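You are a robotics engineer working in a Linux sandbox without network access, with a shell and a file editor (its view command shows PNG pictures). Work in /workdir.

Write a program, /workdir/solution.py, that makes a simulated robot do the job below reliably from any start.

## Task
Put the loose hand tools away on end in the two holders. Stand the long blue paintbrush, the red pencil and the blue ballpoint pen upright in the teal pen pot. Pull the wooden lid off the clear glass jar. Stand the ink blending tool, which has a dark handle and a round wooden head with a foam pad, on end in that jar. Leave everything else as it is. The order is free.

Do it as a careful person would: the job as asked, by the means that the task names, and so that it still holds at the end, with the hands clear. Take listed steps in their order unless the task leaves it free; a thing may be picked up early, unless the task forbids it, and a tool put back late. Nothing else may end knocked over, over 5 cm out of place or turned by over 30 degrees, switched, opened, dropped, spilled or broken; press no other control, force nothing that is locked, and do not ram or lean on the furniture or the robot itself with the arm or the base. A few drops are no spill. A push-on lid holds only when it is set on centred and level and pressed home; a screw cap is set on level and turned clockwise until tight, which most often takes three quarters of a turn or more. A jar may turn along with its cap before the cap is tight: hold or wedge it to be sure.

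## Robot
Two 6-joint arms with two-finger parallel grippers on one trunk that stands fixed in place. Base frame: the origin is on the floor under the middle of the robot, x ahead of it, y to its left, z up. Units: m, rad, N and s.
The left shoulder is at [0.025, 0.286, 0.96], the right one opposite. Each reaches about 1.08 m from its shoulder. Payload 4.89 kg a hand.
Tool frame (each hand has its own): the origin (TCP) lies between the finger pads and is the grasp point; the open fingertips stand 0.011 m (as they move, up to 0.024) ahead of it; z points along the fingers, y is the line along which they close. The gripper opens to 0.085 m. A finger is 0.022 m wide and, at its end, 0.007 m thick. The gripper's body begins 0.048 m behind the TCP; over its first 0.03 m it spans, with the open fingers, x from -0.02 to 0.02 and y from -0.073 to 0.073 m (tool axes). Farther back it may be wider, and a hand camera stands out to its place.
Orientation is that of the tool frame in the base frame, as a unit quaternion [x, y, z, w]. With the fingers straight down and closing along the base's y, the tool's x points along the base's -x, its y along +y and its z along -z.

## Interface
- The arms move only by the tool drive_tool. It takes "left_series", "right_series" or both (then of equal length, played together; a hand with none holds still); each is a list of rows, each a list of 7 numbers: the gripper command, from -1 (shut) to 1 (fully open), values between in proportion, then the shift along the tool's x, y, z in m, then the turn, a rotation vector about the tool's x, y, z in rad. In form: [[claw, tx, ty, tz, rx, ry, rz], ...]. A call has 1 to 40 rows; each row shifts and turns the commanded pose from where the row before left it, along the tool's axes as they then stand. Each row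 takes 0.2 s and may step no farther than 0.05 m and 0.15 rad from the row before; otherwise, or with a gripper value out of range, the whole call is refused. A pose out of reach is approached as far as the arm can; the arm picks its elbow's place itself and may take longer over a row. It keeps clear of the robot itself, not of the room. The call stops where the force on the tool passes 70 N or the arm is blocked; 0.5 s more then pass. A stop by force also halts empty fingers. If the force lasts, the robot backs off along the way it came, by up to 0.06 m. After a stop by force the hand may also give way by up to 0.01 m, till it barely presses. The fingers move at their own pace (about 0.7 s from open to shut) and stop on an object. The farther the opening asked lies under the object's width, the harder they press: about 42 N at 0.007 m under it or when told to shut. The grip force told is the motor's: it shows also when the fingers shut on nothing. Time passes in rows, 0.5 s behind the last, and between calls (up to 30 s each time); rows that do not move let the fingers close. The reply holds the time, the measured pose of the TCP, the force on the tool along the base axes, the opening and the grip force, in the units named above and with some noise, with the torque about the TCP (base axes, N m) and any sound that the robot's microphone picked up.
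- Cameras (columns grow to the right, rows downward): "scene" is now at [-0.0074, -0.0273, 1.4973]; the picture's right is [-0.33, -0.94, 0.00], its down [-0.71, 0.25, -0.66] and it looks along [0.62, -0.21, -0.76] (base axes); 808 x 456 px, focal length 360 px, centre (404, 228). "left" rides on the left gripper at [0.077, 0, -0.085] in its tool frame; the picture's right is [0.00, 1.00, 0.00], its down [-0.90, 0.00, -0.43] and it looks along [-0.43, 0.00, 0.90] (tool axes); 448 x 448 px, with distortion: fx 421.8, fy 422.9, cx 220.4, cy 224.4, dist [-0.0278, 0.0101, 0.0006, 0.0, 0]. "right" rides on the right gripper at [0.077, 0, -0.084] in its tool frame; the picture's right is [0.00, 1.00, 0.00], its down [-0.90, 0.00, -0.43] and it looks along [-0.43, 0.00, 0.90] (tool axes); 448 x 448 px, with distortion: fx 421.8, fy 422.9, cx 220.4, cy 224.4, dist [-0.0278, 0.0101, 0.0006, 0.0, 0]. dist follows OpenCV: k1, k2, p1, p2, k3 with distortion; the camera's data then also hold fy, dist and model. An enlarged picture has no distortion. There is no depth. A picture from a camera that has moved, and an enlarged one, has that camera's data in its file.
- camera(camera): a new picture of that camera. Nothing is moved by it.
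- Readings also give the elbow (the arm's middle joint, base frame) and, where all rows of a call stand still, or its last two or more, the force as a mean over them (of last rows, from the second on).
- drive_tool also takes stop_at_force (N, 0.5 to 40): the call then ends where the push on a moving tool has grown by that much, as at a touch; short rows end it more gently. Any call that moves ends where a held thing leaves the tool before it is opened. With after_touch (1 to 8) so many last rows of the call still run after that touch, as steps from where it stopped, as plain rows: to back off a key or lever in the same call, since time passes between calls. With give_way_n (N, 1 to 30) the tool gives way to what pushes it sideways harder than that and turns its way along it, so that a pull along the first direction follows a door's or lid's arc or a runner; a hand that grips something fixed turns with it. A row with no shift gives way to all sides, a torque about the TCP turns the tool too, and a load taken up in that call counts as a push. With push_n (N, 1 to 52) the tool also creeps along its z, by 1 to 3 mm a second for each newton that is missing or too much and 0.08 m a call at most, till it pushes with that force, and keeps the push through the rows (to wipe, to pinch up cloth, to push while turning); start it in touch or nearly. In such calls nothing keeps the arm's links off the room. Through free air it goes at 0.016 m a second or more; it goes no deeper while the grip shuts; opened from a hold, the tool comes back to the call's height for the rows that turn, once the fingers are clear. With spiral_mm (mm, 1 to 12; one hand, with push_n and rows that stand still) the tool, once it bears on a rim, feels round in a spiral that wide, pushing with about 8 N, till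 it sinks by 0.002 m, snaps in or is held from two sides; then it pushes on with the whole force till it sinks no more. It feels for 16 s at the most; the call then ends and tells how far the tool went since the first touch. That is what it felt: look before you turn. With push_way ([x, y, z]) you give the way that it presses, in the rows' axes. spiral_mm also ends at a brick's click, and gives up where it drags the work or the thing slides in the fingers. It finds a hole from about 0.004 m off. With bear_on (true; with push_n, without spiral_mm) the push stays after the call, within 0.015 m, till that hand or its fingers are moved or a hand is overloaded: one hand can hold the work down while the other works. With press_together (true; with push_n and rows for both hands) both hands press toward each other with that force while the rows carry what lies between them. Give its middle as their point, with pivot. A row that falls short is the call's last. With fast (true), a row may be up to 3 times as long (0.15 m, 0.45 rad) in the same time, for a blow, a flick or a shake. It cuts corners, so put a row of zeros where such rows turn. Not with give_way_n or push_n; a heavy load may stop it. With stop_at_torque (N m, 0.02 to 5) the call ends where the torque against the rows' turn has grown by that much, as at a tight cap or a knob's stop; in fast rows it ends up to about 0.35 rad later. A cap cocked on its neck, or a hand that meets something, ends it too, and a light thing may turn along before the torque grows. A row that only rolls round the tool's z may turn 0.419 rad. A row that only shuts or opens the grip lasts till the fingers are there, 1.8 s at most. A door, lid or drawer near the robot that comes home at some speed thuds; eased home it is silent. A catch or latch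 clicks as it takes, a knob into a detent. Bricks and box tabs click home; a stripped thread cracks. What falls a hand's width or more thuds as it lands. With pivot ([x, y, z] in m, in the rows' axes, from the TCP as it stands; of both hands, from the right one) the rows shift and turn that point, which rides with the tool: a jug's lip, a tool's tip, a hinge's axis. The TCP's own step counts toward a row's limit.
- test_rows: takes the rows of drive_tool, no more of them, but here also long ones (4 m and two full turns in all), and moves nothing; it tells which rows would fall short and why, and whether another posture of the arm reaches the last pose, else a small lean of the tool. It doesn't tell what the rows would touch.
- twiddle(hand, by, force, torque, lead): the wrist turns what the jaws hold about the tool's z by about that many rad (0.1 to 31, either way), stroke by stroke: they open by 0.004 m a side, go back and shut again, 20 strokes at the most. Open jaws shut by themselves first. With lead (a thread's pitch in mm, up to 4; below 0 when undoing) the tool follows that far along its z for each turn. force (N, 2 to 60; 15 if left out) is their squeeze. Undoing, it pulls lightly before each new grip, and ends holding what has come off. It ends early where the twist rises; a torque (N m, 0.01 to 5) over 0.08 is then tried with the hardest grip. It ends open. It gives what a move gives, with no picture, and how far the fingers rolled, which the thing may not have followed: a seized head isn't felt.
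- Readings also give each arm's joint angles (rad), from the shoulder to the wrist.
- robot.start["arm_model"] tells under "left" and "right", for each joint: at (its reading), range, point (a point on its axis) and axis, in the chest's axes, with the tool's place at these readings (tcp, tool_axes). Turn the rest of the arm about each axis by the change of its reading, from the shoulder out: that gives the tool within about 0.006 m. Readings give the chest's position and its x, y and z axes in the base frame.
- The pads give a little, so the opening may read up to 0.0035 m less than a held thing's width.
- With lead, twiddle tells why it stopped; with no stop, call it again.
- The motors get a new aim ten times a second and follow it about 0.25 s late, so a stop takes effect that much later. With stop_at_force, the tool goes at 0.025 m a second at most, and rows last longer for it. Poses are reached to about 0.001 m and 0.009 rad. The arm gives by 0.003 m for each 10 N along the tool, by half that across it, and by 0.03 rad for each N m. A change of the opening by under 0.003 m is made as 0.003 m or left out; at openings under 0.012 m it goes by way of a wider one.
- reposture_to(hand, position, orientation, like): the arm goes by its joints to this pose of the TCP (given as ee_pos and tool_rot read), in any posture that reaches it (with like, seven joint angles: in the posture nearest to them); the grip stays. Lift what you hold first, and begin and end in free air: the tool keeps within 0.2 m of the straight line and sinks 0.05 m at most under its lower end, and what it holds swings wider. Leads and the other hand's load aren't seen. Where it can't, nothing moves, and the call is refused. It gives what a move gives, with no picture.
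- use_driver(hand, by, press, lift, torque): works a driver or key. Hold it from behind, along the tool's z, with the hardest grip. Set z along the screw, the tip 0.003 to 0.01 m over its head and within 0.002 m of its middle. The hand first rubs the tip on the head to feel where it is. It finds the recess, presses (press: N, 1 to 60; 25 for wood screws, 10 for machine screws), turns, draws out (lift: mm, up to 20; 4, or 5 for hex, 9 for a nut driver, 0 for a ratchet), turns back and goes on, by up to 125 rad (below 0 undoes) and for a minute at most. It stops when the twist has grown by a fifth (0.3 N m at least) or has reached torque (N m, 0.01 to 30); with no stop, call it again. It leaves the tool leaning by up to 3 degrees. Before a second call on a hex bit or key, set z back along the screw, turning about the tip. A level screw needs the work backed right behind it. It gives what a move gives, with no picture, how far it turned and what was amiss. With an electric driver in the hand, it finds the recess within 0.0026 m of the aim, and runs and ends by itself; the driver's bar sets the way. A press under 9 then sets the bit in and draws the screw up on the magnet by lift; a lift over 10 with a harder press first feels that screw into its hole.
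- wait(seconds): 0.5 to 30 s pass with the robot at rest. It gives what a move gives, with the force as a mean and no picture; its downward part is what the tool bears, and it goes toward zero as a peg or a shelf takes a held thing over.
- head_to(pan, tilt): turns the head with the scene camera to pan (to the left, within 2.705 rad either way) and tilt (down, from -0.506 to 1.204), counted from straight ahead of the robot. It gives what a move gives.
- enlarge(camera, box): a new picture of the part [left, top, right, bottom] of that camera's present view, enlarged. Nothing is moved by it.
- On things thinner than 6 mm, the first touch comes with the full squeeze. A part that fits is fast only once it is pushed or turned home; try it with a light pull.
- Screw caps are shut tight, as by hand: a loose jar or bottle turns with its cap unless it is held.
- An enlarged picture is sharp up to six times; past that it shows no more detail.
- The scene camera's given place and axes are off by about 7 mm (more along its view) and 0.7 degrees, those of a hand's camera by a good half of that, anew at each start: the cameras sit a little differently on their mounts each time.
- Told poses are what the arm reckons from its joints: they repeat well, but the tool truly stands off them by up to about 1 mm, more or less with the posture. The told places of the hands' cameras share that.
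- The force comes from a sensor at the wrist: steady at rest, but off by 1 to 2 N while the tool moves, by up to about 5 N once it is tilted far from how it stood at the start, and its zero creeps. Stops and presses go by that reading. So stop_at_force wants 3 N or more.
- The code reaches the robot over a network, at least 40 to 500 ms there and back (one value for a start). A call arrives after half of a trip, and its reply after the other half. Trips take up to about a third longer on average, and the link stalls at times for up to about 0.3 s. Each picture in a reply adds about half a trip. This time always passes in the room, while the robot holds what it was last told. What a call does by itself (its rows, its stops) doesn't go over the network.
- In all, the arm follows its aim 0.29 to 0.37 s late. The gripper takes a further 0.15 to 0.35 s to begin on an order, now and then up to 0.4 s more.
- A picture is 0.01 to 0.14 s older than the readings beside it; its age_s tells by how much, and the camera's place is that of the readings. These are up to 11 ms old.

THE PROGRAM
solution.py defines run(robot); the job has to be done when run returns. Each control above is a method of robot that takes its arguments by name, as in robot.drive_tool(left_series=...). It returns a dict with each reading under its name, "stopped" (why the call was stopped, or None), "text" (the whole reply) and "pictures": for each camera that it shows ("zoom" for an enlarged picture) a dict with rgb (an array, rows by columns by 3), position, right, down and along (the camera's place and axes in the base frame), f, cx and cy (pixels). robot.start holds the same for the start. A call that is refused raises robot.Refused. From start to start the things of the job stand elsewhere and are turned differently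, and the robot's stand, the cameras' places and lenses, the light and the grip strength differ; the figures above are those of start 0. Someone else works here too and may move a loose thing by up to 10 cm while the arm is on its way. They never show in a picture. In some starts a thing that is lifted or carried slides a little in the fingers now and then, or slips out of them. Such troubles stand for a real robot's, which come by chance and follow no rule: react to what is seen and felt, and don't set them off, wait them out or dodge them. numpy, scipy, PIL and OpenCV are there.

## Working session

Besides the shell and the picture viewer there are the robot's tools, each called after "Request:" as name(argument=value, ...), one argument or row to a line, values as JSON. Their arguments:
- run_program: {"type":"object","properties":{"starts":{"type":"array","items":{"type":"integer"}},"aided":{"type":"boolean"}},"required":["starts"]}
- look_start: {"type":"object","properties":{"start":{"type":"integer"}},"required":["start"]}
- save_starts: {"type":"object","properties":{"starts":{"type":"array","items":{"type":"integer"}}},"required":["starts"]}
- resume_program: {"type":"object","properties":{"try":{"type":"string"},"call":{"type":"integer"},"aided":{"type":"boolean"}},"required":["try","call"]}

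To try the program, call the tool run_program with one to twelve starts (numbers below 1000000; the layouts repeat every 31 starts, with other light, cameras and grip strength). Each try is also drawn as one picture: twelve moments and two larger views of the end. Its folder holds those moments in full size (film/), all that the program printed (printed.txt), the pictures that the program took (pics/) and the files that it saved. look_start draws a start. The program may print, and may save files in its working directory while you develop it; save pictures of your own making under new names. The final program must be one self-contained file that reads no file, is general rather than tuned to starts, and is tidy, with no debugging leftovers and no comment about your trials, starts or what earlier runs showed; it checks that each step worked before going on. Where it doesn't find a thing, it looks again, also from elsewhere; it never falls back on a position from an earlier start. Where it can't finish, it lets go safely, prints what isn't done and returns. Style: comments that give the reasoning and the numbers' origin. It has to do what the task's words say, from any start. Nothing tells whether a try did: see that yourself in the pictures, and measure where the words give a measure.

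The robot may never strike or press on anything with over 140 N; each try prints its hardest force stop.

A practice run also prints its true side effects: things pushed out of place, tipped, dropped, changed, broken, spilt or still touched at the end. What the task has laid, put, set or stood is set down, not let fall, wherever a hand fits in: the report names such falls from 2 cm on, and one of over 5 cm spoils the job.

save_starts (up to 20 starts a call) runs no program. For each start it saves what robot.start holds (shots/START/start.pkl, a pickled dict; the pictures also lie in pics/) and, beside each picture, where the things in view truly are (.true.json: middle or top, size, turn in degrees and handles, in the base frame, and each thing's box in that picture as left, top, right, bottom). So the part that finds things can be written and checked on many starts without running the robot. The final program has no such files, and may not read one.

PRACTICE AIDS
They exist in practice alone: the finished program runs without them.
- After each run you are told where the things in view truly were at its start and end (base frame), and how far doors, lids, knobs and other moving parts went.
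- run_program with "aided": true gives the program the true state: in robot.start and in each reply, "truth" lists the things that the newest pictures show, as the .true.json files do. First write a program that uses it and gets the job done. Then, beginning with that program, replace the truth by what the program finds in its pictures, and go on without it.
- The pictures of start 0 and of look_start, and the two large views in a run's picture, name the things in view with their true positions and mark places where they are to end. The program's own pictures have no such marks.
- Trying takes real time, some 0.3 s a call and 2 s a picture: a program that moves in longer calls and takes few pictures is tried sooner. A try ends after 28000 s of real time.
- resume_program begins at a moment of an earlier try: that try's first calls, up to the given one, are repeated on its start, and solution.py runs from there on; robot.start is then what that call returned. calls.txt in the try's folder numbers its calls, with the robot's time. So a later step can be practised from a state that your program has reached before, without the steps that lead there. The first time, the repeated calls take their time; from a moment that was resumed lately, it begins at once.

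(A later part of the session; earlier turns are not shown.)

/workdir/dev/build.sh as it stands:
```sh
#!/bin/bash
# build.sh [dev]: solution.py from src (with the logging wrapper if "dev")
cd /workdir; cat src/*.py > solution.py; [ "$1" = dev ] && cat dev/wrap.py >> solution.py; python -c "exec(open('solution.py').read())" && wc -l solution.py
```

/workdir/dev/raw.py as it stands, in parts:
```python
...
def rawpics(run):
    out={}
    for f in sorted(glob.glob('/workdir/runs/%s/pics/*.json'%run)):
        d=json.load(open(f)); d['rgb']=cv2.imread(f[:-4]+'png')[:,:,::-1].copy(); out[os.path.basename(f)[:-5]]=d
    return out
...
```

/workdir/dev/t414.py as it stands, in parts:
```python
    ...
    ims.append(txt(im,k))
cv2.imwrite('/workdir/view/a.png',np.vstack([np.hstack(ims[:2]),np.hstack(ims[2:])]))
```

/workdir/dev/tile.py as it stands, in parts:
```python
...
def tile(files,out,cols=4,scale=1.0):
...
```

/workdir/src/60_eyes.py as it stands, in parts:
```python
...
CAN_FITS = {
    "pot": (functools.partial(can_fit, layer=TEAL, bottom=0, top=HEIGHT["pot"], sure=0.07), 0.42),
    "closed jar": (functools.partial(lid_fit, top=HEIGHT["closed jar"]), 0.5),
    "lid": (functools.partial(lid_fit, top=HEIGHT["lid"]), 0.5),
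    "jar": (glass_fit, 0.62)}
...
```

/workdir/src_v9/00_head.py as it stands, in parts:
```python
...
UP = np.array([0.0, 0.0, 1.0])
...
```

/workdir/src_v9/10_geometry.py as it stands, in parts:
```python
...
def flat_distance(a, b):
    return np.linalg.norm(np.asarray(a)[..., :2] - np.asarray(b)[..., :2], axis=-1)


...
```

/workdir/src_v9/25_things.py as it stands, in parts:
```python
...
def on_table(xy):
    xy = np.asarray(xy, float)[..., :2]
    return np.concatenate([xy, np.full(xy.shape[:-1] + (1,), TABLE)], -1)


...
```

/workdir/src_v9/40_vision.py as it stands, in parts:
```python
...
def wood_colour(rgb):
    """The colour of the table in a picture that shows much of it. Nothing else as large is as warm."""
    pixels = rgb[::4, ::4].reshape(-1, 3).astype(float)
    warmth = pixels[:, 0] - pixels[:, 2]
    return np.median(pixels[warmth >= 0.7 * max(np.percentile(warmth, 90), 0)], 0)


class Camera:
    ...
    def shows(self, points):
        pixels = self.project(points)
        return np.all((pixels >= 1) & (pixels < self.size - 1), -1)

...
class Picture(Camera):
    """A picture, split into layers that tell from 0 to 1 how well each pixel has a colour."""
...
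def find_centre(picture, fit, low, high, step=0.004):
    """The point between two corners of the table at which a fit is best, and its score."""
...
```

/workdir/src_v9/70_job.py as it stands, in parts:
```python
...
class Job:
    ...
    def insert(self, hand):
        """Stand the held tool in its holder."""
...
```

Request:
run_program(
  starts=[467,468,469,470,471,472,473,474,475,476,477,478],
)

```text
start 467: the program ran to its end; ended at 1070 s after 425 calls; force stops 0; side effects: none; picture: runs/036_start467/film.png
truly, at the start (base frame, m): art brush middle [0.851, 0.032, 0.765], turned -142.0 degrees; teal pen pot middle [0.925, -0.108, 0.809], turned -10.0 degrees; pencil middle [0.753, 0.205, 0.764], turned -114.0 degrees; pen middle [0.798, -0.549, 0.765], turned 53.0 degrees; glass storage jar middle [0.749, -0.158, 0.807], turned 81.0 degrees; ink blending tool middle [0.844, 0.31, 0.775], turned -90.0 degrees; lid middle [0.749, -0.158, 0.857], turned 81.0 degrees
truly, at the end (base frame, m): art brush middle [0.926, -0.148, 0.875], turned -74.0 degrees; teal pen pot middle [0.925, -0.112, 0.809], turned -12.0 degrees; pencil middle [0.956, -0.112, 0.849], turned 3.0 degrees; pen middle [0.913, -0.086, 0.834], turned -76.0 degrees; glass storage jar middle [0.75, -0.157, 0.807], turned 81.0 degrees; ink blending tool middle [0.75, -0.161, 0.805], turned 160.0 degrees
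truly, parts that move: embossing folder lid turns from 0 (shut) to 78 (open) degrees: -0 at the start, -0 to -0 on the way, -0 at the end; bottom page margin turns from -150 (shut) to 150 (open) degrees: 0 at the start, 0 to 0 on the way, 0 at the end; lower page margin turns from -150 (shut) to 150 (open) degrees: -0 at the start, -0 to -0 on the way, -0 at the end; press bed slides from 0 (shut) to 165 (open) mm: 0 at the start, 0 to 0 on the way, 0 at the end; press crank turns from 0 (shut) to 360 (open) degrees: 0 at the start, 0 to 0 on the way, 0 at the end
Could not stand the pencil in the pot: the right arm was stopped: stopped in row 18 (right hand): the held thing left the tool; the commanded pose is now the measured one
The job is done.

start 468: the program ran to its end; ended at 866 s after 413 calls; force stops 0; side effects: none; picture: runs/036_start468/film.png
truly, at the start (base frame, m): art brush middle [0.87, 0.013, 0.765], turned 89.0 degrees; teal pen pot middle [0.704, -0.039, 0.809], turned -159.0 degrees; pencil middle [0.679, 0.199, 0.764], turned 124.0 degrees; pen middle [0.852, -0.376, 0.765], turned 38.0 degrees; glass storage jar middle [0.7, -0.436, 0.807], turned 179.0 degrees; ink blending tool middle [0.794, 0.31, 0.775], turned -90.0 degrees; lid middle [0.7, -0.436, 0.857], turned 179.0 degrees
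truly, at the end (base frame, m): art brush middle [0.727, -0.111, 0.875], turned -97.0 degrees; teal pen pot middle [0.726, -0.077, 0.809], turned -158.0 degrees; pencil middle [0.699, -0.06, 0.849], turned 155.0 degrees; pen middle [0.751, -0.065, 0.834], turned -151.0 degrees; glass storage jar middle [0.7, -0.438, 0.807], turned 174.0 degrees; ink blending tool middle [0.692, -0.429, 0.805], turned -127.0 degrees
truly, parts that move: press crank turns from 0 (shut) to 360 (open) degrees: 0 at the start, 0 to 0 on the way, 0 at the end; embossing folder lid turns from 0 (shut) to 78 (open) degrees: -0 at the start, -0 to -0 on the way, -0 at the end; press bed slides from 0 (shut) to 165 (open) mm: 0 at the start, 0 to 0 on the way, 0 at the end; bottom page margin turns from -150 (shut) to 150 (open) degrees: 0 at the start, 0 to 0 on the way, 0 at the end; lower page margin turns from -150 (shut) to 150 (open) degrees: -0 at the start, -0 to -0 on the way, -0 at the end
The job is done.

start 469: the program ran to its end; ended at 998 s after 434 calls; force stops 0; side effects: none; picture: runs/036_start469/film.png
truly, at the start (base frame, m): art brush middle [0.791, 0.031, 0.765], turned 11.0 degrees; teal pen pot middle [0.868, -0.162, 0.809], turned 104.0 degrees; pencil middle [0.691, 0.163, 0.764], turned -32.0 degrees; pen middle [0.806, -0.541, 0.765], turned 179.0 degrees; glass storage jar middle [0.866, -0.303, 0.807], turned -145.0 degrees; ink blending tool middle [0.794, 0.31, 0.775], turned -90.0 degrees
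truly, at the end (base frame, m): art brush middle [0.864, -0.198, 0.875], turned -86.0 degrees; teal pen pot middle [0.866, -0.163, 0.809], turned 104.0 degrees; pencil middle [0.893, -0.148, 0.849], turned 26.0 degrees; pen middle [0.844, -0.151, 0.834], turned -32.0 degrees; glass storage jar middle [0.867, -0.304, 0.807], turned -145.0 degrees; ink blending tool middle [0.862, -0.287, 0.805], turned 158.0 degrees; lid middle [0.712, -0.389, 0.773], turned -140.0 degrees
truly, parts that move: press crank turns from 0 (shut) to 360 (open) degrees: 0 at the start, 0 to 0 on the way, 0 at the end; bottom page margin turns from -150 (shut) to 150 (open) degrees: 0 at the start, 0 to 0 on the way, 0 at the end; lower page margin turns from -150 (shut) to 150 (open) degrees: -0 at the start, -0 to -0 on the way, -0 at the end; embossing folder lid turns from 0 (shut) to 78 (open) degrees: -0 at the start, -0 to -0 on the way, -0 at the end; press bed slides from 0 (shut) to 165 (open) mm: 0 at the start, 0 to 0 on the way, 0 at the end; steel roller turns from 0 (shut) to 360 (open) degrees: 0 at the start, 0 to 0 on the way, 0 at the end
Could not stand the pen in the pot: the right arm was stopped: stopped in row 6 (right hand): the held thing left the tool; the commanded pose is now the measured one
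The job is done.

start 470: the program ran to its end; ended at 832 s after 382 calls; force stops 0; side effects: none; picture: runs/036_start470/film.png
truly, at the start (base frame, m): art brush middle [0.852, -0.088, 0.765], turned -94.0 degrees; teal pen pot middle [0.676, -0.195, 0.809], turned 147.0 degrees; pencil middle [0.701, 0.115, 0.764], turned 63.0 degrees; pen middle [0.661, -0.509, 0.765], turned -74.0 degrees; glass storage jar middle [0.783, -0.075, 0.807], turned -94.0 degrees; ink blending tool middle [0.794, 0.26, 0.775], turned -90.0 degrees
truly, at the end (base frame, m): art brush middle [0.673, -0.233, 0.876], turned -83.0 degrees; teal pen pot middle [0.676, -0.198, 0.809], turned 146.0 degrees; pencil middle [0.707, -0.199, 0.849], turned -3.0 degrees; pen middle [0.661, -0.175, 0.834], turned -60.0 degrees; glass storage jar middle [0.784, -0.075, 0.807], turned -94.0 degrees; ink blending tool middle [0.783, -0.076, 0.805], turned -156.0 degrees
truly, parts that move: embossing folder lid turns from 0 (shut) to 78 (open) degrees: -0 at the start, -0 to -0 on the way, -0 at the end; press bed slides from 0 (shut) to 165 (open) mm: 0 at the start, 0 to 0 on the way, 0 at the end; press crank turns from 0 (shut) to 360 (open) degrees: 0 at the start, 0 to 0 on the way, 0 at the end; bottom page margin turns from -150 (shut) to 150 (open) degrees: 0 at the start, 0 to 0 on the way, 0 at the end; lower page margin turns from -150 (shut) to 150 (open) degrees: -0 at the start, -0 to -0 on the way, -0 at the end
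The job is done.

start 471: the program ran to its end; ended at 895 s after 394 calls; force stops 0; side effects: none; picture: runs/036_start471/film.png
truly, at the start (base frame, m): art brush middle [0.704, 0.375, 0.765], turned -87.0 degrees; teal pen pot middle [0.862, -0.033, 0.809], turned 99.0 degrees; pencil middle [0.683, 0.016, 0.764], turned 55.0 degrees; pen middle [0.751, -0.408, 0.765], turned 132.0 degrees; glass storage jar middle [0.668, -0.261, 0.807], turned -175.0 degrees; ink blending tool middle [0.794, 0.36, 0.775], turned -90.0 degrees; lid middle [0.668, -0.261, 0.857], turned -175.0 degrees
truly, at the end (base frame, m): art brush middle [0.864, -0.073, 0.876], turned -80.0 degrees; teal pen pot middle [0.862, -0.037, 0.809], turned 98.0 degrees; pencil middle [0.894, -0.038, 0.849], turned -3.0 degrees; pen middle [0.847, -0.015, 0.834], turned -56.0 degrees; glass storage jar middle [0.669, -0.26, 0.807], turned -176.0 degrees; ink blending tool middle [0.669, -0.261, 0.805], turned 40.0 degrees
truly, parts that move: bottom page margin turns from -150 (shut) to 150 (open) degrees: 0 at the start, 0 to 0 on the way, 0 at the end; lower page margin turns from -150 (shut) to 150 (open) degrees: -0 at the start, -0 to -0 on the way, -0 at the end; embossing folder lid turns from 0 (shut) to 78 (open) degrees: -0 at the start, -0 to -0 on the way, -0 at the end; press bed slides from 0 (shut) to 165 (open) mm: 0 at the start, 0 to 0 on the way, 0 at the end; press crank turns from 0 (shut) to 360 (open) degrees: 0 at the start, 0 to 0 on the way, 0 at the end
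The job is done.

start 472: the program ran to its end; ended at 896 s after 434 calls; force stops 0; side effects: none; picture: runs/036_start472/film.png
truly, at the start (base frame, m): art brush middle [0.756, 0.038, 0.765], turned 175.0 degrees; teal pen pot middle [0.862, -0.036, 0.809], turned -102.0 degrees; pencil middle [0.789, 0.094, 0.764], turned -15.0 degrees; pen middle [0.78, -0.496, 0.765], turned -31.0 degrees; glass storage jar middle [0.678, -0.122, 0.807], turned -45.0 degrees; ink blending tool middle [0.794, 0.36, 0.775], turned -90.0 degrees; lid middle [0.678, -0.122, 0.857], turned -45.0 degrees
truly, at the end (base frame, m): art brush middle [0.862, -0.074, 0.876], turned -88.0 degrees; teal pen pot middle [0.862, -0.039, 0.809], turned -103.0 degrees; pencil middle [0.894, -0.038, 0.849], turned -1.0 degrees; pen middle [0.862, -0.012, 0.834], turned -94.0 degrees; glass storage jar middle [0.678, -0.122, 0.807], turned -45.0 degrees; ink blending tool middle [0.678, -0.121, 0.805], turned -154.0 degrees; lid middle [0.707, 0.239, 0.773], turned -46.0 degrees
truly, parts that move: bottom page margin turns from -150 (shut) to 150 (open) degrees: 0 at the start, 0 to 0 on the way, 0 at the end; lower page margin turns from -150 (shut) to 150 (open) degrees: -0 at the start, -0 to -0 on the way, -0 at the end; embossing folder lid turns from 0 (shut) to 78 (open) degrees: -0 at the start, -0 to -0 on the way, -0 at the end; press bed slides from 0 (shut) to 165 (open) mm: 0 at the start, 0 to 0 on the way, 0 at the end; press crank turns from 0 (shut) to 360 (open) degrees: 0 at the start, 0 to 0 on the way, 0 at the end
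The job is done.

start 473: the program ran to its end; ended at 1233 s after 615 calls; force stops 0; side effects: none; picture: runs/036_start473/film.png
truly, at the start (base frame, m): art brush middle [0.807, 0.256, 0.765], turned 3.0 degrees; teal pen pot middle [0.794, 0.045, 0.809], turned -63.0 degrees; pencil middle [0.683, 0.047, 0.764], turned 111.0 degrees; pen middle [0.747, -0.31, 0.765], turned 25.0 degrees; glass storage jar middle [0.746, -0.138, 0.807], turned -84.0 degrees; ink blending tool middle [0.744, 0.36, 0.775], turned -90.0 degrees; lid middle [0.746, -0.138, 0.857], turned -84.0 degrees
truly, at the end (base frame, m): art brush middle [0.794, 0.085, 0.876], turned 95.0 degrees; teal pen pot middle [0.794, 0.05, 0.809], turned -64.0 degrees; pencil middle [0.764, 0.051, 0.849], turned -179.0 degrees; pen middle [0.81, 0.027, 0.834], turned 123.0 degrees; glass storage jar middle [0.781, -0.091, 0.807], turned -83.0 degrees; ink blending tool middle [0.781, -0.09, 0.805], turned 25.0 degrees; lid middle [0.662, -0.241, 0.773], turned -50.0 degrees
truly, parts that move: bottom page margin turns from -150 (shut) to 150 (open) degrees: 0 at the start, 0 to 0 on the way, 0 at the end; lower page margin turns from -150 (shut) to 150 (open) degrees: -0 at the start, -0 to -0 on the way, -0 at the end; embossing folder lid turns from 0 (shut) to 78 (open) degrees: -0 at the start, -0 to -0 on the way, -0 at the end; press bed slides from 0 (shut) to 165 (open) mm: 0 at the start, 0 to 0 on the way, 0 at the end; press crank turns from 0 (shut) to 360 (open) degrees: 0 at the start, 0 to 0 on the way, 0 at the end; leaf tape end turns from -70 (shut) to 70 (open) degrees: 0 at the start, 0 to 0 on the way, 0 at the end; dotted tape end turns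 from -70 (shut) to 70 (open) degrees: -0 at the start, -0 to -0 on the way, -0 at the end
Could not stand the ink blending tool in the jar: no clear way for the left arm
Could not stand the paintbrush in the pot: the right arm was stopped: stopped in row 15 (right hand): the held thing left the tool; the commanded pose is now the measured one
Could not stand the pen in the pot: the right arm was stopped: stopped in row 6 (right hand): the held thing left the tool; the commanded pose is now the measured one
The job is done.

start 474: the program ran to its end; ended at 854 s after 405 calls; force stops 0; side effects: none; picture: runs/036_start474/film.png
truly, at the start (base frame, m): art brush middle [0.883, 0.178, 0.765], turned -87.0 degrees; teal pen pot middle [0.695, -0.04, 0.809], turned -2.0 degrees; pencil middle [0.689, 0.211, 0.764], turned -33.0 degrees; pen middle [0.726, -0.407, 0.765], turned -108.0 degrees; glass storage jar middle [0.846, -0.17, 0.807], turned -79.0 degrees; ink blending tool middle [0.794, 0.36, 0.775], turned -90.0 degrees; lid middle [0.846, -0.17, 0.857], turned -79.0 degrees
truly, at the end (base frame, m): art brush middle [0.696, -0.078, 0.875], turned -101.0 degrees; teal pen pot middle [0.695, -0.043, 0.809], turned -3.0 degrees; pencil middle [0.726, -0.044, 0.849], turned -13.0 degrees; pen middle [0.694, -0.016, 0.834], turned -91.0 degrees; glass storage jar middle [0.845, -0.169, 0.807], turned -80.0 degrees; ink blending tool middle [0.851, -0.165, 0.805], turned -126.0 degrees; lid middle [0.711, -0.241, 0.773], turned -79.0 degrees
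truly, parts that move: bottom page margin turns from -150 (shut) to 150 (open) degrees: 0 at the start, 0 to 0 on the way, 0 at the end; lower page margin turns from -150 (shut) to 150 (open) degrees: -0 at the start, -0 to -0 on the way, -0 at the end; embossing folder lid turns from 0 (shut) to 78 (open) degrees: -0 at the start, -0 to -0 on the way, -0 at the end; press bed slides from 0 (shut) to 165 (open) mm: 0 at the start, 0 to 0 on the way, 0 at the end; press crank turns from 0 (shut) to 360 (open) degrees: 0 at the start, 0 to 0 on the way, 0 at the end
The job is done.

start 475: the program ran to its end; ended at 997 s after 452 calls; force stops 0; side effects: none; picture: runs/036_start475/film.png
truly, at the start (base frame, m): art brush middle [0.708, 0.099, 0.765], turned -98.0 degrees; teal pen pot middle [0.899, -0.062, 0.809], turned -145.0 degrees; pencil middle [0.879, 0.173, 0.764], turned 116.0 degrees; pen middle [0.726, -0.449, 0.765], turned -45.0 degrees; glass storage jar middle [0.748, -0.213, 0.807], turned 155.0 degrees; ink blending tool middle [0.844, 0.31, 0.775], turned -90.0 degrees; lid middle [0.748, -0.213, 0.857], turned 155.0 degrees
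truly, at the end (base frame, m): art brush middle [0.899, -0.098, 0.876], turned -87.0 degrees; teal pen pot middle [0.9, -0.062, 0.809], turned -145.0 degrees; pencil middle [0.869, -0.064, 0.849], turned -180.0 degrees; pen middle [0.913, -0.038, 0.834], turned -120.0 degrees; glass storage jar middle [0.748, -0.213, 0.807], turned 155.0 degrees; ink blending tool middle [0.74, -0.215, 0.805], turned -172.0 degrees
truly, parts that move: press crank turns from 0 (shut) to 360 (open) degrees: 0 at the start, 0 to 0 on the way, 0 at the end; embossing folder lid turns from 0 (shut) to 78 (open) degrees: -0 at the start, -0 to -0 on the way, -0 at the end; bottom page margin turns from -150 (shut) to 150 (open) degrees: 0 at the start, 0 to 0 on the way, 0 at the end; lower page margin turns from -150 (shut) to 150 (open) degrees: -0 at the start, -0 to -0 on the way, -0 at the end; press bed slides from 0 (shut) to 165 (open) mm: 0 at the start, 0 to 0 on the way, 0 at the end
Could not stand the pencil in the pot: the left arm was stopped: stopped in row 7 (left hand): the held thing left the tool; the commanded pose is now the measured one
Could not stand the pencil in the pot: the pencil is not in the right hand
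The job is done.

start 476: the program ran to its end; ended at 1150 s after 448 calls; force stops 0; side effects: none; picture: runs/036_start476/film.png
truly, at the start (base frame, m): art brush middle [0.765, 0.006, 0.765], turned 88.0 degrees; teal pen pot middle [0.745, -0.177, 0.809], turned -2.0 degrees; pencil middle [0.639, -0.028, 0.764], turned 145.0 degrees; pen middle [0.613, -0.363, 0.765], turned 122.0 degrees; glass storage jar middle [0.734, -0.405, 0.807], turned -25.0 degrees; ink blending tool middle [0.744, 0.26, 0.775], turned -90.0 degrees; lid middle [0.734, -0.405, 0.857], turned -25.0 degrees
truly, at the end (base frame, m): art brush middle [0.747, -0.214, 0.876], turned -82.0 degrees; teal pen pot middle [0.747, -0.179, 0.809], turned -3.0 degrees; pencil middle [0.715, -0.178, 0.849], turned -180.0 degrees; pen middle [0.759, -0.156, 0.834], turned -127.0 degrees; glass storage jar middle [0.733, -0.404, 0.807], turned -25.0 degrees; ink blending tool middle [0.734, -0.396, 0.805], turned -126.0 degrees; lid middle [0.658, 0.209, 0.773], turned -65.0 degrees
truly, parts that move: embossing folder lid turns from 0 (shut) to 78 (open) degrees: -0 at the start, -0 to -0 on the way, -0 at the end; press crank turns from 0 (shut) to 360 (open) degrees: 0 at the start, 0 to 0 on the way, 0 at the end; press bed slides from 0 (shut) to 165 (open) mm: 0 at the start, 0 to 0 on the way, 0 at the end; bottom page margin turns from -150 (shut) to 150 (open) degrees: 0 at the start, 0 to 0 on the way, 0 at the end; lower page margin turns from -150 (shut) to 150 (open) degrees: -0 at the start, -0 to -0 on the way, -0 at the end; leaf tape end turns from -70 (shut) to 70 (open) degrees: 0 at the start, 0 to 0 on the way, 0 at the end
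Could not stand the pen in the pot: the right arm was stopped: stopped in row 6 (right hand): the held thing left the tool; the commanded pose is now the measured one
The job is done.

start 477: the program ran to its end; ended at 853 s after 414 calls; force stops 0; side effects: none; picture: runs/036_start477/film.png
truly, at the start (base frame, m): art brush middle [0.841, 0.173, 0.765], turned -60.0 degrees; teal pen pot middle [0.714, 0.019, 0.809], turned 169.0 degrees; pencil middle [0.638, 0.249, 0.764], turned 90.0 degrees; pen middle [0.754, -0.338, 0.765], turned -6.0 degrees; glass storage jar middle [0.773, -0.124, 0.807], turned -157.0 degrees; ink blending tool middle [0.794, 0.36, 0.775], turned -90.0 degrees; lid middle [0.773, -0.124, 0.857], turned -157.0 degrees
truly, at the end (base frame, m): art brush middle [0.714, 0.057, 0.876], turned 102.0 degrees; teal pen pot middle [0.713, 0.021, 0.809], turned 167.0 degrees; pencil middle [0.683, 0.021, 0.849], turned -178.0 degrees; pen middle [0.724, -0.004, 0.834], turned 113.0 degrees; glass storage jar middle [0.772, -0.124, 0.807], turned -158.0 degrees; ink blending tool middle [0.771, -0.119, 0.805], turned 159.0 degrees; lid middle [0.705, -0.239, 0.773], turned -158.0 degrees
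truly, parts that move: bottom page margin turns from -150 (shut) to 150 (open) degrees: 0 at the start, 0 to 0 on the way, 0 at the end; lower page margin turns from -150 (shut) to 150 (open) degrees: -0 at the start, -0 to -0 on the way, -0 at the end; embossing folder lid turns from 0 (shut) to 78 (open) degrees: -0 at the start, -0 to -0 on the way, -0 at the end; press bed slides from 0 (shut) to 165 (open) mm: 0 at the start, 0 to 0 on the way, 0 at the end; press crank turns from 0 (shut) to 360 (open) degrees: 0 at the start, 0 to 0 on the way, 0 at the end
Could not stand the paintbrush in the pot: the right arm was stopped: stopped in row 1 (left hand): the held thing left the tool; the commanded pose is now the measured one
The job is done.

start 478: the program ran to its end; ended at 913 s after 385 calls; force stops 0; side effects: none; picture: runs/036_start478/film.png
truly, at the start (base frame, m): art brush middle [0.752, 0.244, 0.765], turned 3.0 degrees; teal pen pot middle [0.835, 0.028, 0.809], turned 173.0 degrees; pencil middle [0.815, 0.142, 0.764], turned -1.0 degrees; pen middle [0.82, -0.255, 0.765], turned -56.0 degrees; glass storage jar middle [0.671, -0.309, 0.807], turned -99.0 degrees; ink blending tool middle [0.794, 0.31, 0.775], turned -90.0 degrees; lid middle [0.671, -0.309, 0.857], turned -99.0 degrees
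truly, at the end (base frame, m): art brush middle [0.832, 0.064, 0.876], turned 86.0 degrees; teal pen pot middle [0.835, 0.029, 0.809], turned 173.0 degrees; pencil middle [0.804, 0.022, 0.849], turned -157.0 degrees; pen middle [0.846, 0.006, 0.833], turned 145.0 degrees; glass storage jar middle [0.669, -0.31, 0.807], turned -99.0 degrees; ink blending tool middle [0.664, -0.31, 0.805], turned 145.0 degrees
truly, parts that move: embossing folder lid turns from 0 (shut) to 78 (open) degrees: -0 at the start, -0 to -0 on the way, -0 at the end; press bed slides from 0 (shut) to 165 (open) mm: 0 at the start, 0 to 0 on the way, 0 at the end; bottom page margin turns from -150 (shut) to 150 (open) degrees: 0 at the start, 0 to 0 on the way, 0 at the end; lower page margin turns from -150 (shut) to 150 (open) degrees: -0 at the start, -0 to -0 on the way, -0 at the end; press crank turns from 0 (shut) to 360 (open) degrees: 0 at the start, 0 to 0 on the way, 0 at the end
The job is done.
```

```bash
cd /workdir; rm -rf src_v10; cp -r src src_v10; cd dev; export OMP_NUM_THREADS=1 OPENBLAS_NUM_THREADS=1; cat > /tmp/w2.py <<'E'
exec(open('/workdir/dev/raw.py').read())
for run,kind,a,b,n in (('036_start468','pot',[.704,-.039],[.726,-.077],400),('036_start473','jar',[.746,-.138],[.781,-.091],420)):
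    P=rawpics(run); W={c:np.median([wood_colour(P[k]['rgb']) for k in P if k.endswith(c) and k[:3]!='000'][:6],0) for c in ('left','right','zoom')}
    a,b=on_table(np.array(a)),on_table(np.array(b)); o=[]
    for k in P:
        c=k[4:]
        if c not in W or int(k[:3])>n or int(k[:3])<55: continue
        p=Picture(P[k],W[c])
        if not p.shows(np.array([a,b])+.05*UP).all(): continue
        fits=[(*find_centre(p,CAN_FITS[kk][0],np.minimum(a,b)[:2]-.03,np.maximum(a,b)[:2]+.03),kk) for kk in ([kind] if kind=='pot' else ['jar','closed jar'])]
        for cc,s,kk in fits:
            if s>CAN_FITS[kk][1]+.05: o.append('%s%s:%s'%(k[:5],'c'*(kk[0]=='c'),'OLD' if flat_distance(cc,a)<.02 else 'NEW' if flat_distance(cc,b)<.02 else '?'))
    print(run,' '.join(o))
E
python /tmp/w2.py
```

```text
036_start468 063_r:OLD 067_z:? 069_z:? 070_z:? 116_z:? 117_z:? 134_l:NEW 146_z:? 147_z:? 211_r:? 216_z:? 217_z:? 220_r:NEW 232_l:NEW 261_r:NEW 270_r:NEW 273_r:NEW 284_l:NEW 289_r:NEW 294_z:? 295_z:? 299_r:NEW 333_r:NEW 343_r:NEW 346_r:NEW 357_l:NEW 362_r:NEW 366_z:? 367_z:? 372_l:NEW
036_start473 067_z:OLD 067_zc:? 069_z:OLD 069_zc:? 074_rc:OLD 080_lc:OLD 112_z:NEW 117_r:NEW 180_z:NEW 185_r:NEW 207_l:NEW 216_l:NEW 219_l:NEW 230_l:NEW 235_r:NEW 239_z:NEW 286_z:NEW 327_l:NEW 351_l:NEW 359_l:NEW 390_r:NEW 400_l:NEW 415_l:NEW
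```

```bash
cd /workdir/runs; ls 036_start468/pics/*.png | xargs -n1 basename | awk -F_ '$1>60 && $1<150' | tr '\n' ' '; echo; ls 036_start473/pics/*.png | xargs -n1 basename | awk -F_ '$1>60 && $1<120' | tr '\n' ' '; echo; python - <<'E'
import glob,sys,os
sys.path.insert(0,'/workdir/dev'); from tile import tile
def sel(run,a,b): return [f for f in sorted(glob.glob('/workdir/runs/%s/pics/*.png'%run)) if a<=int(os.path.basename(f)[:3])<=b]
import cv2
F=[]
for run,a,b in (('036_start468',63,135),('036_start473',74,118)):
    fs=sel(run,a,b); z=[f for f in fs if 'zoom' in f]; fs=[f for f in fs if 'zoom' not in f or z.index(f)%3==1]
    for f in fs:
        im=cv2.imread(f)
        if im.shape[1]>500: im=im[4:452,180:628].copy()
        im=cv2.resize(im,(240,240),interpolation=cv2.INTER_AREA); cv2.putText(im,run[-3:]+' '+os.path.basename(f)[:-4],(3,14),0,.45,(0,255,255),1); F.append(im)
tile(F,'/workdir/view/a.png',6)
E
```

```text
063_right.png 067_zoom.png 068_zoom.png 069_zoom.png 070_zoom.png 074_right.png 080_right.png 115_zoom.png 116_zoom.png 117_zoom.png 121_left.png 127_right.png 134_left.png 145_zoom.png 146_zoom.png 147_zoom.png 
063_left.png 067_zoom.png 068_zoom.png 069_zoom.png 070_zoom.png 074_right.png 080_left.png 111_zoom.png 112_zoom.png 113_zoom.png 117_right.png 
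```

View /workdir/view/a.png

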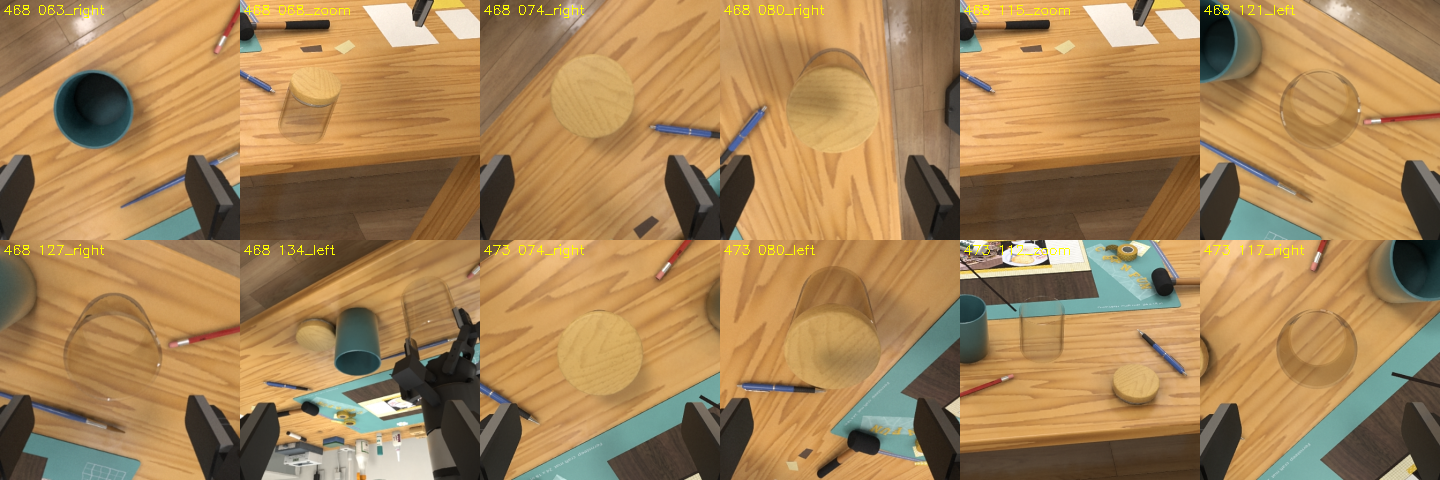

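```bash
cd /workdir; cp solution.py solution_final_036.py.bak; sed -n '70,103p' runs/036_start473/calls.txt | awk '{printf "%s %s %s; ",$1,$2,$4}'; echo; echo; sed -n '70,112p' runs/036_start468/calls.txt | awk '{printf "%s %s %s; ",$1,$2,$4}'; echo; ls runs/036_start473/film runs/036_start468/film | tr '\n' ' '
cat > solution.py <<'E'
import numpy as np
def run(robot):
    r=robot.start
    r=robot.wait(seconds=0.5)
    print('clock',r.get('clock'),[(h,np.round(r[h+'_ee_pos'],3).tolist(),round(r[h+'_grip_width'],3),np.round(r[h+'_wrist_force'],1).tolist()) for h in ('left','right')])
    for c in ('scene','left','right'):
        p=robot.camera(camera=c)
        print(c,[(t['name'],np.round(t['centre'],3).tolist()) for t in (p.get('truth') or []) if t['name'] in ('teal pen pot','glass storage jar')])
E
```

```text
70 119.4 test_rows; 71 122.7 drive_tool; 72 125.8 drive_tool; 73 127.7 drive_tool; 74 136.4 drive_tool; 75 137.7 drive_tool; 76 140.0 drive_tool; 77 143.1 drive_tool; 78 144.6 drive_tool; 79 147.1 drive_tool; 80 147.2 test_rows; 81 150.7 drive_tool; 82 150.8 test_rows; 83 154.1 drive_tool; 84 157.2 drive_tool; 85 161.2 drive_tool; 86 162.7 drive_tool; 87 164.6 drive_tool; 88 164.7 test_rows; 89 169.8 drive_tool; 90 169.9 enlarge; 91 170.1 enlarge; 92 170.3 enlarge; 93 180.5 test_rows; 94 184.0 drive_tool; 95 184.0 camera; 96 184.7 test_rows; 97 188.2 drive_tool; 98 188.3 test_rows; 99 191.0 drive_tool; 100 191.1 camera; 101 194.2 test_rows; 102 196.9 drive_tool; 103 200.7 test_rows; 

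70 121.2 drive_tool; 71 129.7 drive_tool; 72 134.6 drive_tool; 73 134.7 test_rows; 74 138.0 drive_tool; 75 141.5 drive_tool; 76 143.5 drive_tool; 77 152.2 drive_tool; 78 153.4 drive_tool; 79 155.9 drive_tool; 80 159.0 drive_tool; 81 160.6 drive_tool; 82 163.2 drive_tool; 83 163.3 test_rows; 84 167.0 drive_tool; 85 167.2 test_rows; 86 171.4 drive_tool; 87 174.5 drive_tool; 88 179.2 drive_tool; 89 180.8 drive_tool; 90 182.7 drive_tool; 91 182.8 test_rows; 92 187.0 drive_tool; 93 187.1 enlarge; 94 187.3 enlarge; 95 187.5 enlarge; 96 194.3 test_rows; 97 197.8 drive_tool; 98 197.9 camera; 99 198.3 test_rows; 100 201.9 drive_tool; 101 202.1 test_rows; 102 206.3 drive_tool; 103 206.3 camera; 104 208.5 drive_tool; 105 215.5 drive_tool; 106 217.7 drive_tool; 107 217.9 test_rows; 108 221.2 drive_tool; 109 221.3 camera; 110 221.8 test_rows; 111 225.2 drive_tool; 112 227.3 drive_tool; 
runs/036_start468/film: 00_0s.png 01_26s.png 02_70s.png 03_99s.png 04_152s.png 05_194s.png 06_280s.png 07_355s.png 08_498s.png 09_621s.png 10_806s.png 11_866s.png  runs/036_start473/film: 00_0s.png 01_43s.png 02_82s.png 03_126s.png 04_191s.png 05_270s.png 06_431s.png 07_603s.png 08_789s.png 09_926s.png 10_1088s.png 11_1233s.png 
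```

Request:
resume_program(
  try="036_start473",
  call=81,
  aided=true,
)

```text
start 473: the program ran to its end; ended at 152 s after 4 calls; force stops 0; side effects: button jar/cap is still touched; picture: runs/037_start473/film.png
truly, at the start (base frame, m): art brush middle [0.807, 0.256, 0.765], turned 3.0 degrees; teal pen pot middle [0.794, 0.045, 0.809], turned -63.0 degrees; pencil middle [0.683, 0.047, 0.764], turned 111.0 degrees; pen middle [0.747, -0.31, 0.765], turned 25.0 degrees; glass storage jar middle [0.746, -0.138, 0.807], turned -84.0 degrees; ink blending tool middle [0.744, 0.36, 0.775], turned -90.0 degrees; lid middle [0.746, -0.138, 0.857], turned -84.0 degrees
truly, at the end (base frame, m): teal pen pot middle [0.794, 0.045, 0.809], turned -63.0 degrees; pencil middle [0.683, 0.047, 0.764], turned 111.0 degrees; pen middle [0.747, -0.31, 0.765], turned 25.0 degrees; glass storage jar middle [0.746, -0.139, 0.807], turned -84.0 degrees; lid middle [0.746, -0.139, 0.891], turned -84.0 degrees; bottom page margin middle [0.941, -0.072, 0.762], turned to 0.0 degrees (shut -150.0, open 150.0); lower page margin middle [0.986, -0.071, 0.762], turned to -0.0 degrees (shut -150.0, open 150.0); yellow letter f sticker middle [0.985, -0.312, 0.763], turned -152.0 degrees; wax paper sheet middle [1.007, -0.285, 0.762], its own corners [[0.9, -0.306, 0.762], [0.925, -0.356, 0.762], [1.114, -0.262, 0.762], [1.096, -0.224, 0.762]], 100% lying open; dark brown paper strip middle [1.024, 0.025, 0.763], its own corners [[1.155, 0.104, 0.762], [0.891, -0.049, 0.762], [0.894, -0.054, 0.762], [1.157, 0.099, 0.762]], 100% lying open; black rubber mallet middle [0.935, -0.441, 0.775], turned -90.0 degrees; beige camera print card middle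 [1.001, 0.106, 0.762], turned -90.0 degrees; scrapbook page middle [1.092, -0.07, 0.762], turned -90.0 degrees; dotted washi tape roll middle [1.061, -0.312, 0.77], turned -90.0 degrees; teal craft mat middle [1.102, -0.081, 0.761], turned -90.0 degrees; brown card offcut middle [0.869, -0.486, 0.76], turned -90.0 degrees
truly, parts that move: bottom page margin turns from -150 (shut) to 150 (open) degrees: 0 at the start, 0 to 0 on the way, 0 at the end; lower page margin turns from -150 (shut) to 150 (open) degrees: -0 at the start, -0 to -0 on the way, -0 at the end
clock 151.8 [('left', [0.743, -0.134, 0.904], 0.08, [0.3, -0.3, -0.1]), ('right', [0.531, -0.49, 1.101], 0.085, [0.3, 0.7, 0.0])]
scene [('teal pen pot', [0.794, 0.045, 0.809]), ('glass storage jar', [0.746, -0.139, 0.807])]
left [('teal pen pot', [0.794, 0.045, 0.809]), ('glass storage jar', [0.746, -0.139, 0.807])]
right [('teal pen pot', [0.794, 0.045, 0.809]), ('glass storage jar', [0.746, -0.139, 0.807])]
```

Request:
resume_program(
  try="036_start468",
  call=84,
  aided=true,
)

```text
start 468: the program ran to its end; ended at 168 s after 4 calls; force stops 0; side effects: button jar was pushed out of place; button jar/cap is still touched; picture: runs/038_start468/film.png
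truly, at the start (base frame, m): art brush middle [0.87, 0.013, 0.765], turned 89.0 degrees; teal pen pot middle [0.704, -0.039, 0.809], turned -159.0 degrees; pencil middle [0.679, 0.199, 0.764], turned 124.0 degrees; pen middle [0.852, -0.376, 0.765], turned 38.0 degrees; glass storage jar middle [0.7, -0.436, 0.807], turned 179.0 degrees; ink blending tool middle [0.794, 0.31, 0.775], turned -90.0 degrees; lid middle [0.7, -0.436, 0.857], turned 179.0 degrees
truly, at the end (base frame, m): art brush middle [0.87, 0.013, 0.765], turned 89.0 degrees; teal pen pot middle [0.722, -0.107, 0.809], turned -156.0 degrees; pencil middle [0.679, 0.199, 0.764], turned 124.0 degrees; glass storage jar middle [0.729, 0.057, 0.807], turned 179.0 degrees; ink blending tool middle [0.794, 0.31, 0.775], turned -90.0 degrees; lid middle [0.729, 0.058, 0.893], turned 179.0 degrees; bottom page margin middle [0.99, -0.122, 0.762], turned to 0.0 degrees (shut -150.0, open 150.0); beige camera print card middle [1.051, 0.056, 0.762], turned -90.0 degrees; dark brown paper strip middle [1.074, -0.025, 0.763], its own corners [[1.205, 0.054, 0.762], [0.941, -0.099, 0.762], [0.944, -0.104, 0.762], [1.207, 0.049, 0.762]], 100% lying open; lower page margin middle [1.036, -0.121, 0.762], turned to -0.0 degrees (shut -150.0, open 150.0)
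truly, parts that move: press crank turns from 0 (shut) to 360 (open) degrees: 0 at the start, 0 to 0 on the way, 0 at the end; embossing folder lid turns from 0 (shut) to 78 (open) degrees: -0 at the start, -0 to -0 on the way, -0 at the end; press bed slides from 0 (shut) to 165 (open) mm: 0 at the start, 0 to 0 on the way, 0 at the end; bottom page margin turns from -150 (shut) to 150 (open) degrees: 0 at the start, 0 to 0 on the way, 0 at the end; lower page margin turns from -150 (shut) to 150 (open) degrees: -0 at the start, -0 to -0 on the way, -0 at the end
clock 168.1 [('left', [0.532, 0.491, 1.098], 0.085, [-0.4, 0.2, 0.0]), ('right', [0.729, 0.056, 0.906], 0.079, [0.0, -0.4, -0.7])]
scene [('teal pen pot', [0.722, -0.107, 0.809]), ('glass storage jar', [0.729, 0.057, 0.807])]
left [('teal pen pot', [0.722, -0.107, 0.809]), ('glass storage jar', [0.729, 0.057, 0.807])]
right [('teal pen pot', [0.722, -0.107, 0.809]), ('glass storage jar', [0.729, 0.057, 0.807])]
```

Request:
resume_program(
  try="036_start473",
  call=87,
  aided=true,
)

```text
start 473: the program ran to its end; ended at 166 s after 4 calls; force stops 0; side effects: none; picture: runs/039_start473/film.png
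truly, at the start (base frame, m): art brush middle [0.807, 0.256, 0.765], turned 3.0 degrees; teal pen pot middle [0.794, 0.045, 0.809], turned -63.0 degrees; pencil middle [0.683, 0.047, 0.764], turned 111.0 degrees; pen middle [0.747, -0.31, 0.765], turned 25.0 degrees; glass storage jar middle [0.746, -0.138, 0.807], turned -84.0 degrees; ink blending tool middle [0.744, 0.36, 0.775], turned -90.0 degrees; lid middle [0.746, -0.138, 0.857], turned -84.0 degrees
truly, at the end (base frame, m): teal pen pot middle [0.794, 0.045, 0.809], turned -63.0 degrees; pencil middle [0.683, 0.047, 0.764], turned 111.0 degrees; pen middle [0.747, -0.31, 0.765], turned 25.0 degrees; glass storage jar middle [0.746, -0.139, 0.807], turned -84.0 degrees; lid middle [0.662, -0.241, 0.773], turned -48.0 degrees; black rubber mallet middle [0.935, -0.441, 0.775], turned -90.0 degrees; brown card offcut middle [0.869, -0.486, 0.76], turned -90.0 degrees; bottom page margin middle [0.941, -0.072, 0.762], turned to 0.0 degrees (shut -150.0, open 150.0); wax paper sheet middle [1.007, -0.285, 0.762], its own corners [[0.9, -0.306, 0.762], [0.925, -0.356, 0.762], [1.114, -0.262, 0.762], [1.096, -0.224, 0.762]], 100% lying open; lower page margin middle [0.986, -0.071, 0.762], turned to -0.0 degrees (shut -150.0, open 150.0); cream card offcut middle [0.866, -0.557, 0.76], turned -65.0 degrees; dotted washi tape roll middle [1.061, -0.312, 0.77], turned -90.0 degrees
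truly, parts that move: bottom page margin turns from -150 (shut) to 150 (open) degrees: 0 at the start, 0 to 0 on the way, 0 at the end; lower page margin turns from -150 (shut) to 150 (open) degrees: -0 at the start, -0 to -0 on the way, -0 at the end
clock 165.6 [('left', [0.645, -0.235, 0.833], 0.085, [-0.1, -0.1, 0.2]), ('right', [0.531, -0.49, 1.101], 0.085, [0.2, 0.6, 0.1])]
scene [('teal pen pot', [0.794, 0.045, 0.809]), ('glass storage jar', [0.746, -0.139, 0.807])]
left [('teal pen pot', [0.794, 0.045, 0.809]), ('glass storage jar', [0.746, -0.139, 0.807])]
right [('teal pen pot', [0.794, 0.045, 0.809]), ('glass storage jar', [0.746, -0.139, 0.807])]
```

Request:
resume_program(
  try="036_start468",
  call=86,
  aided=true,
)

```text
start 468: the program ran to its end; ended at 173 s after 4 calls; force stops 0; side effects: button jar was pushed out of place; button jar/cap is still touched; picture: runs/040_start468/film.png
truly, at the start (base frame, m): art brush middle [0.87, 0.013, 0.765], turned 89.0 degrees; teal pen pot middle [0.704, -0.039, 0.809], turned -159.0 degrees; pencil middle [0.679, 0.199, 0.764], turned 124.0 degrees; pen middle [0.852, -0.376, 0.765], turned 38.0 degrees; glass storage jar middle [0.7, -0.436, 0.807], turned 179.0 degrees; ink blending tool middle [0.794, 0.31, 0.775], turned -90.0 degrees; lid middle [0.7, -0.436, 0.857], turned 179.0 degrees
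truly, at the end (base frame, m): art brush middle [0.87, 0.013, 0.765], turned 89.0 degrees; teal pen pot middle [0.728, -0.076, 0.809], turned -157.0 degrees; pencil middle [0.679, 0.199, 0.764], turned 124.0 degrees; pen middle [0.852, -0.376, 0.765], turned 38.0 degrees; glass storage jar middle [0.729, 0.057, 0.807], turned 179.0 degrees; ink blending tool middle [0.794, 0.31, 0.775], turned -90.0 degrees; lid middle [0.709, -0.151, 0.853], turned 180.0 degrees; bottom page margin middle [0.99, -0.122, 0.762], turned to 0.0 degrees (shut -150.0, open 150.0); lower page margin middle [1.036, -0.121, 0.762], turned to -0.0 degrees (shut -150.0, open 150.0); dark brown paper strip middle [1.074, -0.025, 0.763], its own corners [[1.205, 0.054, 0.762], [0.941, -0.099, 0.762], [0.944, -0.104, 0.762], [1.207, 0.049, 0.762]], 100% lying open; beige camera print card middle [1.051, 0.056, 0.762], turned -90.0 degrees; black rubber mallet middle [0.985, -0.491, 0.775], turned -90.0 degrees; blue banner die-cut middle [1.044, 0.104, 0.762], turned -90.0 degrees; scrapbook page middle [1.142, -0.12, 0.762], turned -90.0 degrees
truly, parts that move: bottom page margin turns from -150 (shut) to 150 (open) degrees: 0 at the start, 0 to 0 on the way, 0 at the end; lower page margin turns from -150 (shut) to 150 (open) degrees: -0 at the start, -0 to -0 on the way, -0 at the end
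clock 172.6 [('left', [0.532, 0.491, 1.098], 0.085, [-0.2, 0.5, -0.1]), ('right', [0.709, -0.149, 0.847], 0.078, [0.0, -0.4, 0.1])]
scene [('teal pen pot', [0.728, -0.076, 0.809]), ('glass storage jar', [0.729, 0.057, 0.807])]
left [('teal pen pot', [0.728, -0.076, 0.809]), ('glass storage jar', [0.729, 0.057, 0.807])]
right [('teal pen pot', [0.728, -0.076, 0.809]), ('glass storage jar', [0.729, 0.057, 0.807])]
```

```bash
cd /workdir; dev/build.sh; md5sum solution.py
ls runs/036_start473; awk '{print $1,$2,$4}' runs/036_start473/calls.txt | sed -n '128,200p' | awk '{printf "%s:%s:%s ",$1,int($2),substr($3,1,2)}'; echo; ls runs/036_start473/pics/*.png | xargs -n1 basename | awk -F_ '$1>110 && $1<240' | tr '\n' ' '; grep -h "fall short" runs/03[34]*/trace.txt | cut -c1-260 | sort | uniq -c | sort -rn | head -8; grep -n "test_rows" dev/wrap.py
```

```text
2262 solution.py
effc930f9124b45a1123e8f73f1671ee  solution.py
calls.txt
film
film.png
pics
printed.txt
solution.py
128:257:te 129:257:te 130:257:te 131:257:te 132:257:te 133:257:te 134:257:te 135:257:te 136:257:te 137:258:te 138:258:te 139:258:te 140:261:dr 141:261:te 142:262:dr 143:263:te 144:270:dr 145:273:dr 146:275:dr 147:278:dr 148:278:te 149:280:dr 150:280:en 151:280:en 152:281:en 153:290:te 154:293:dr 155:293:ca 156:294:te 157:297:dr 158:297:ca 159:299:te 160:302:dr 161:302:te 162:305:dr 163:305:ca 164:307:dr 165:311:dr 166:313:dr 167:314:dr 168:316:dr 169:318:dr 170:318:te 171:323:dr 172:324:dr 173:325:te 174:328:dr 175:328:ca 176:329:te 177:333:dr 178:334:dr 179:339:dr 180:345:dr 181:345:te 182:348:dr 183:348:ca 184:348:te 185:350:dr 186:350:ca 187:351:te 188:354:dr 189:356:dr 190:357:dr 191:361:dr 192:361:te 193:365:dr 194:365:te 195:369:dr 196:369:ca 197:369:te 198:373:dr 199:373:te 200:376:dr 
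111_zoom.png 112_zoom.png 113_zoom.png 117_right.png 123_left.png 129_left.png 179_zoom.png 180_zoom.png 181_zoom.png 185_right.png 188_right.png 194_right.png 207_left.png 216_left.png 219_left.png 230_left.png 235_right.png 238_zoom.png 239_zoom.png 
```

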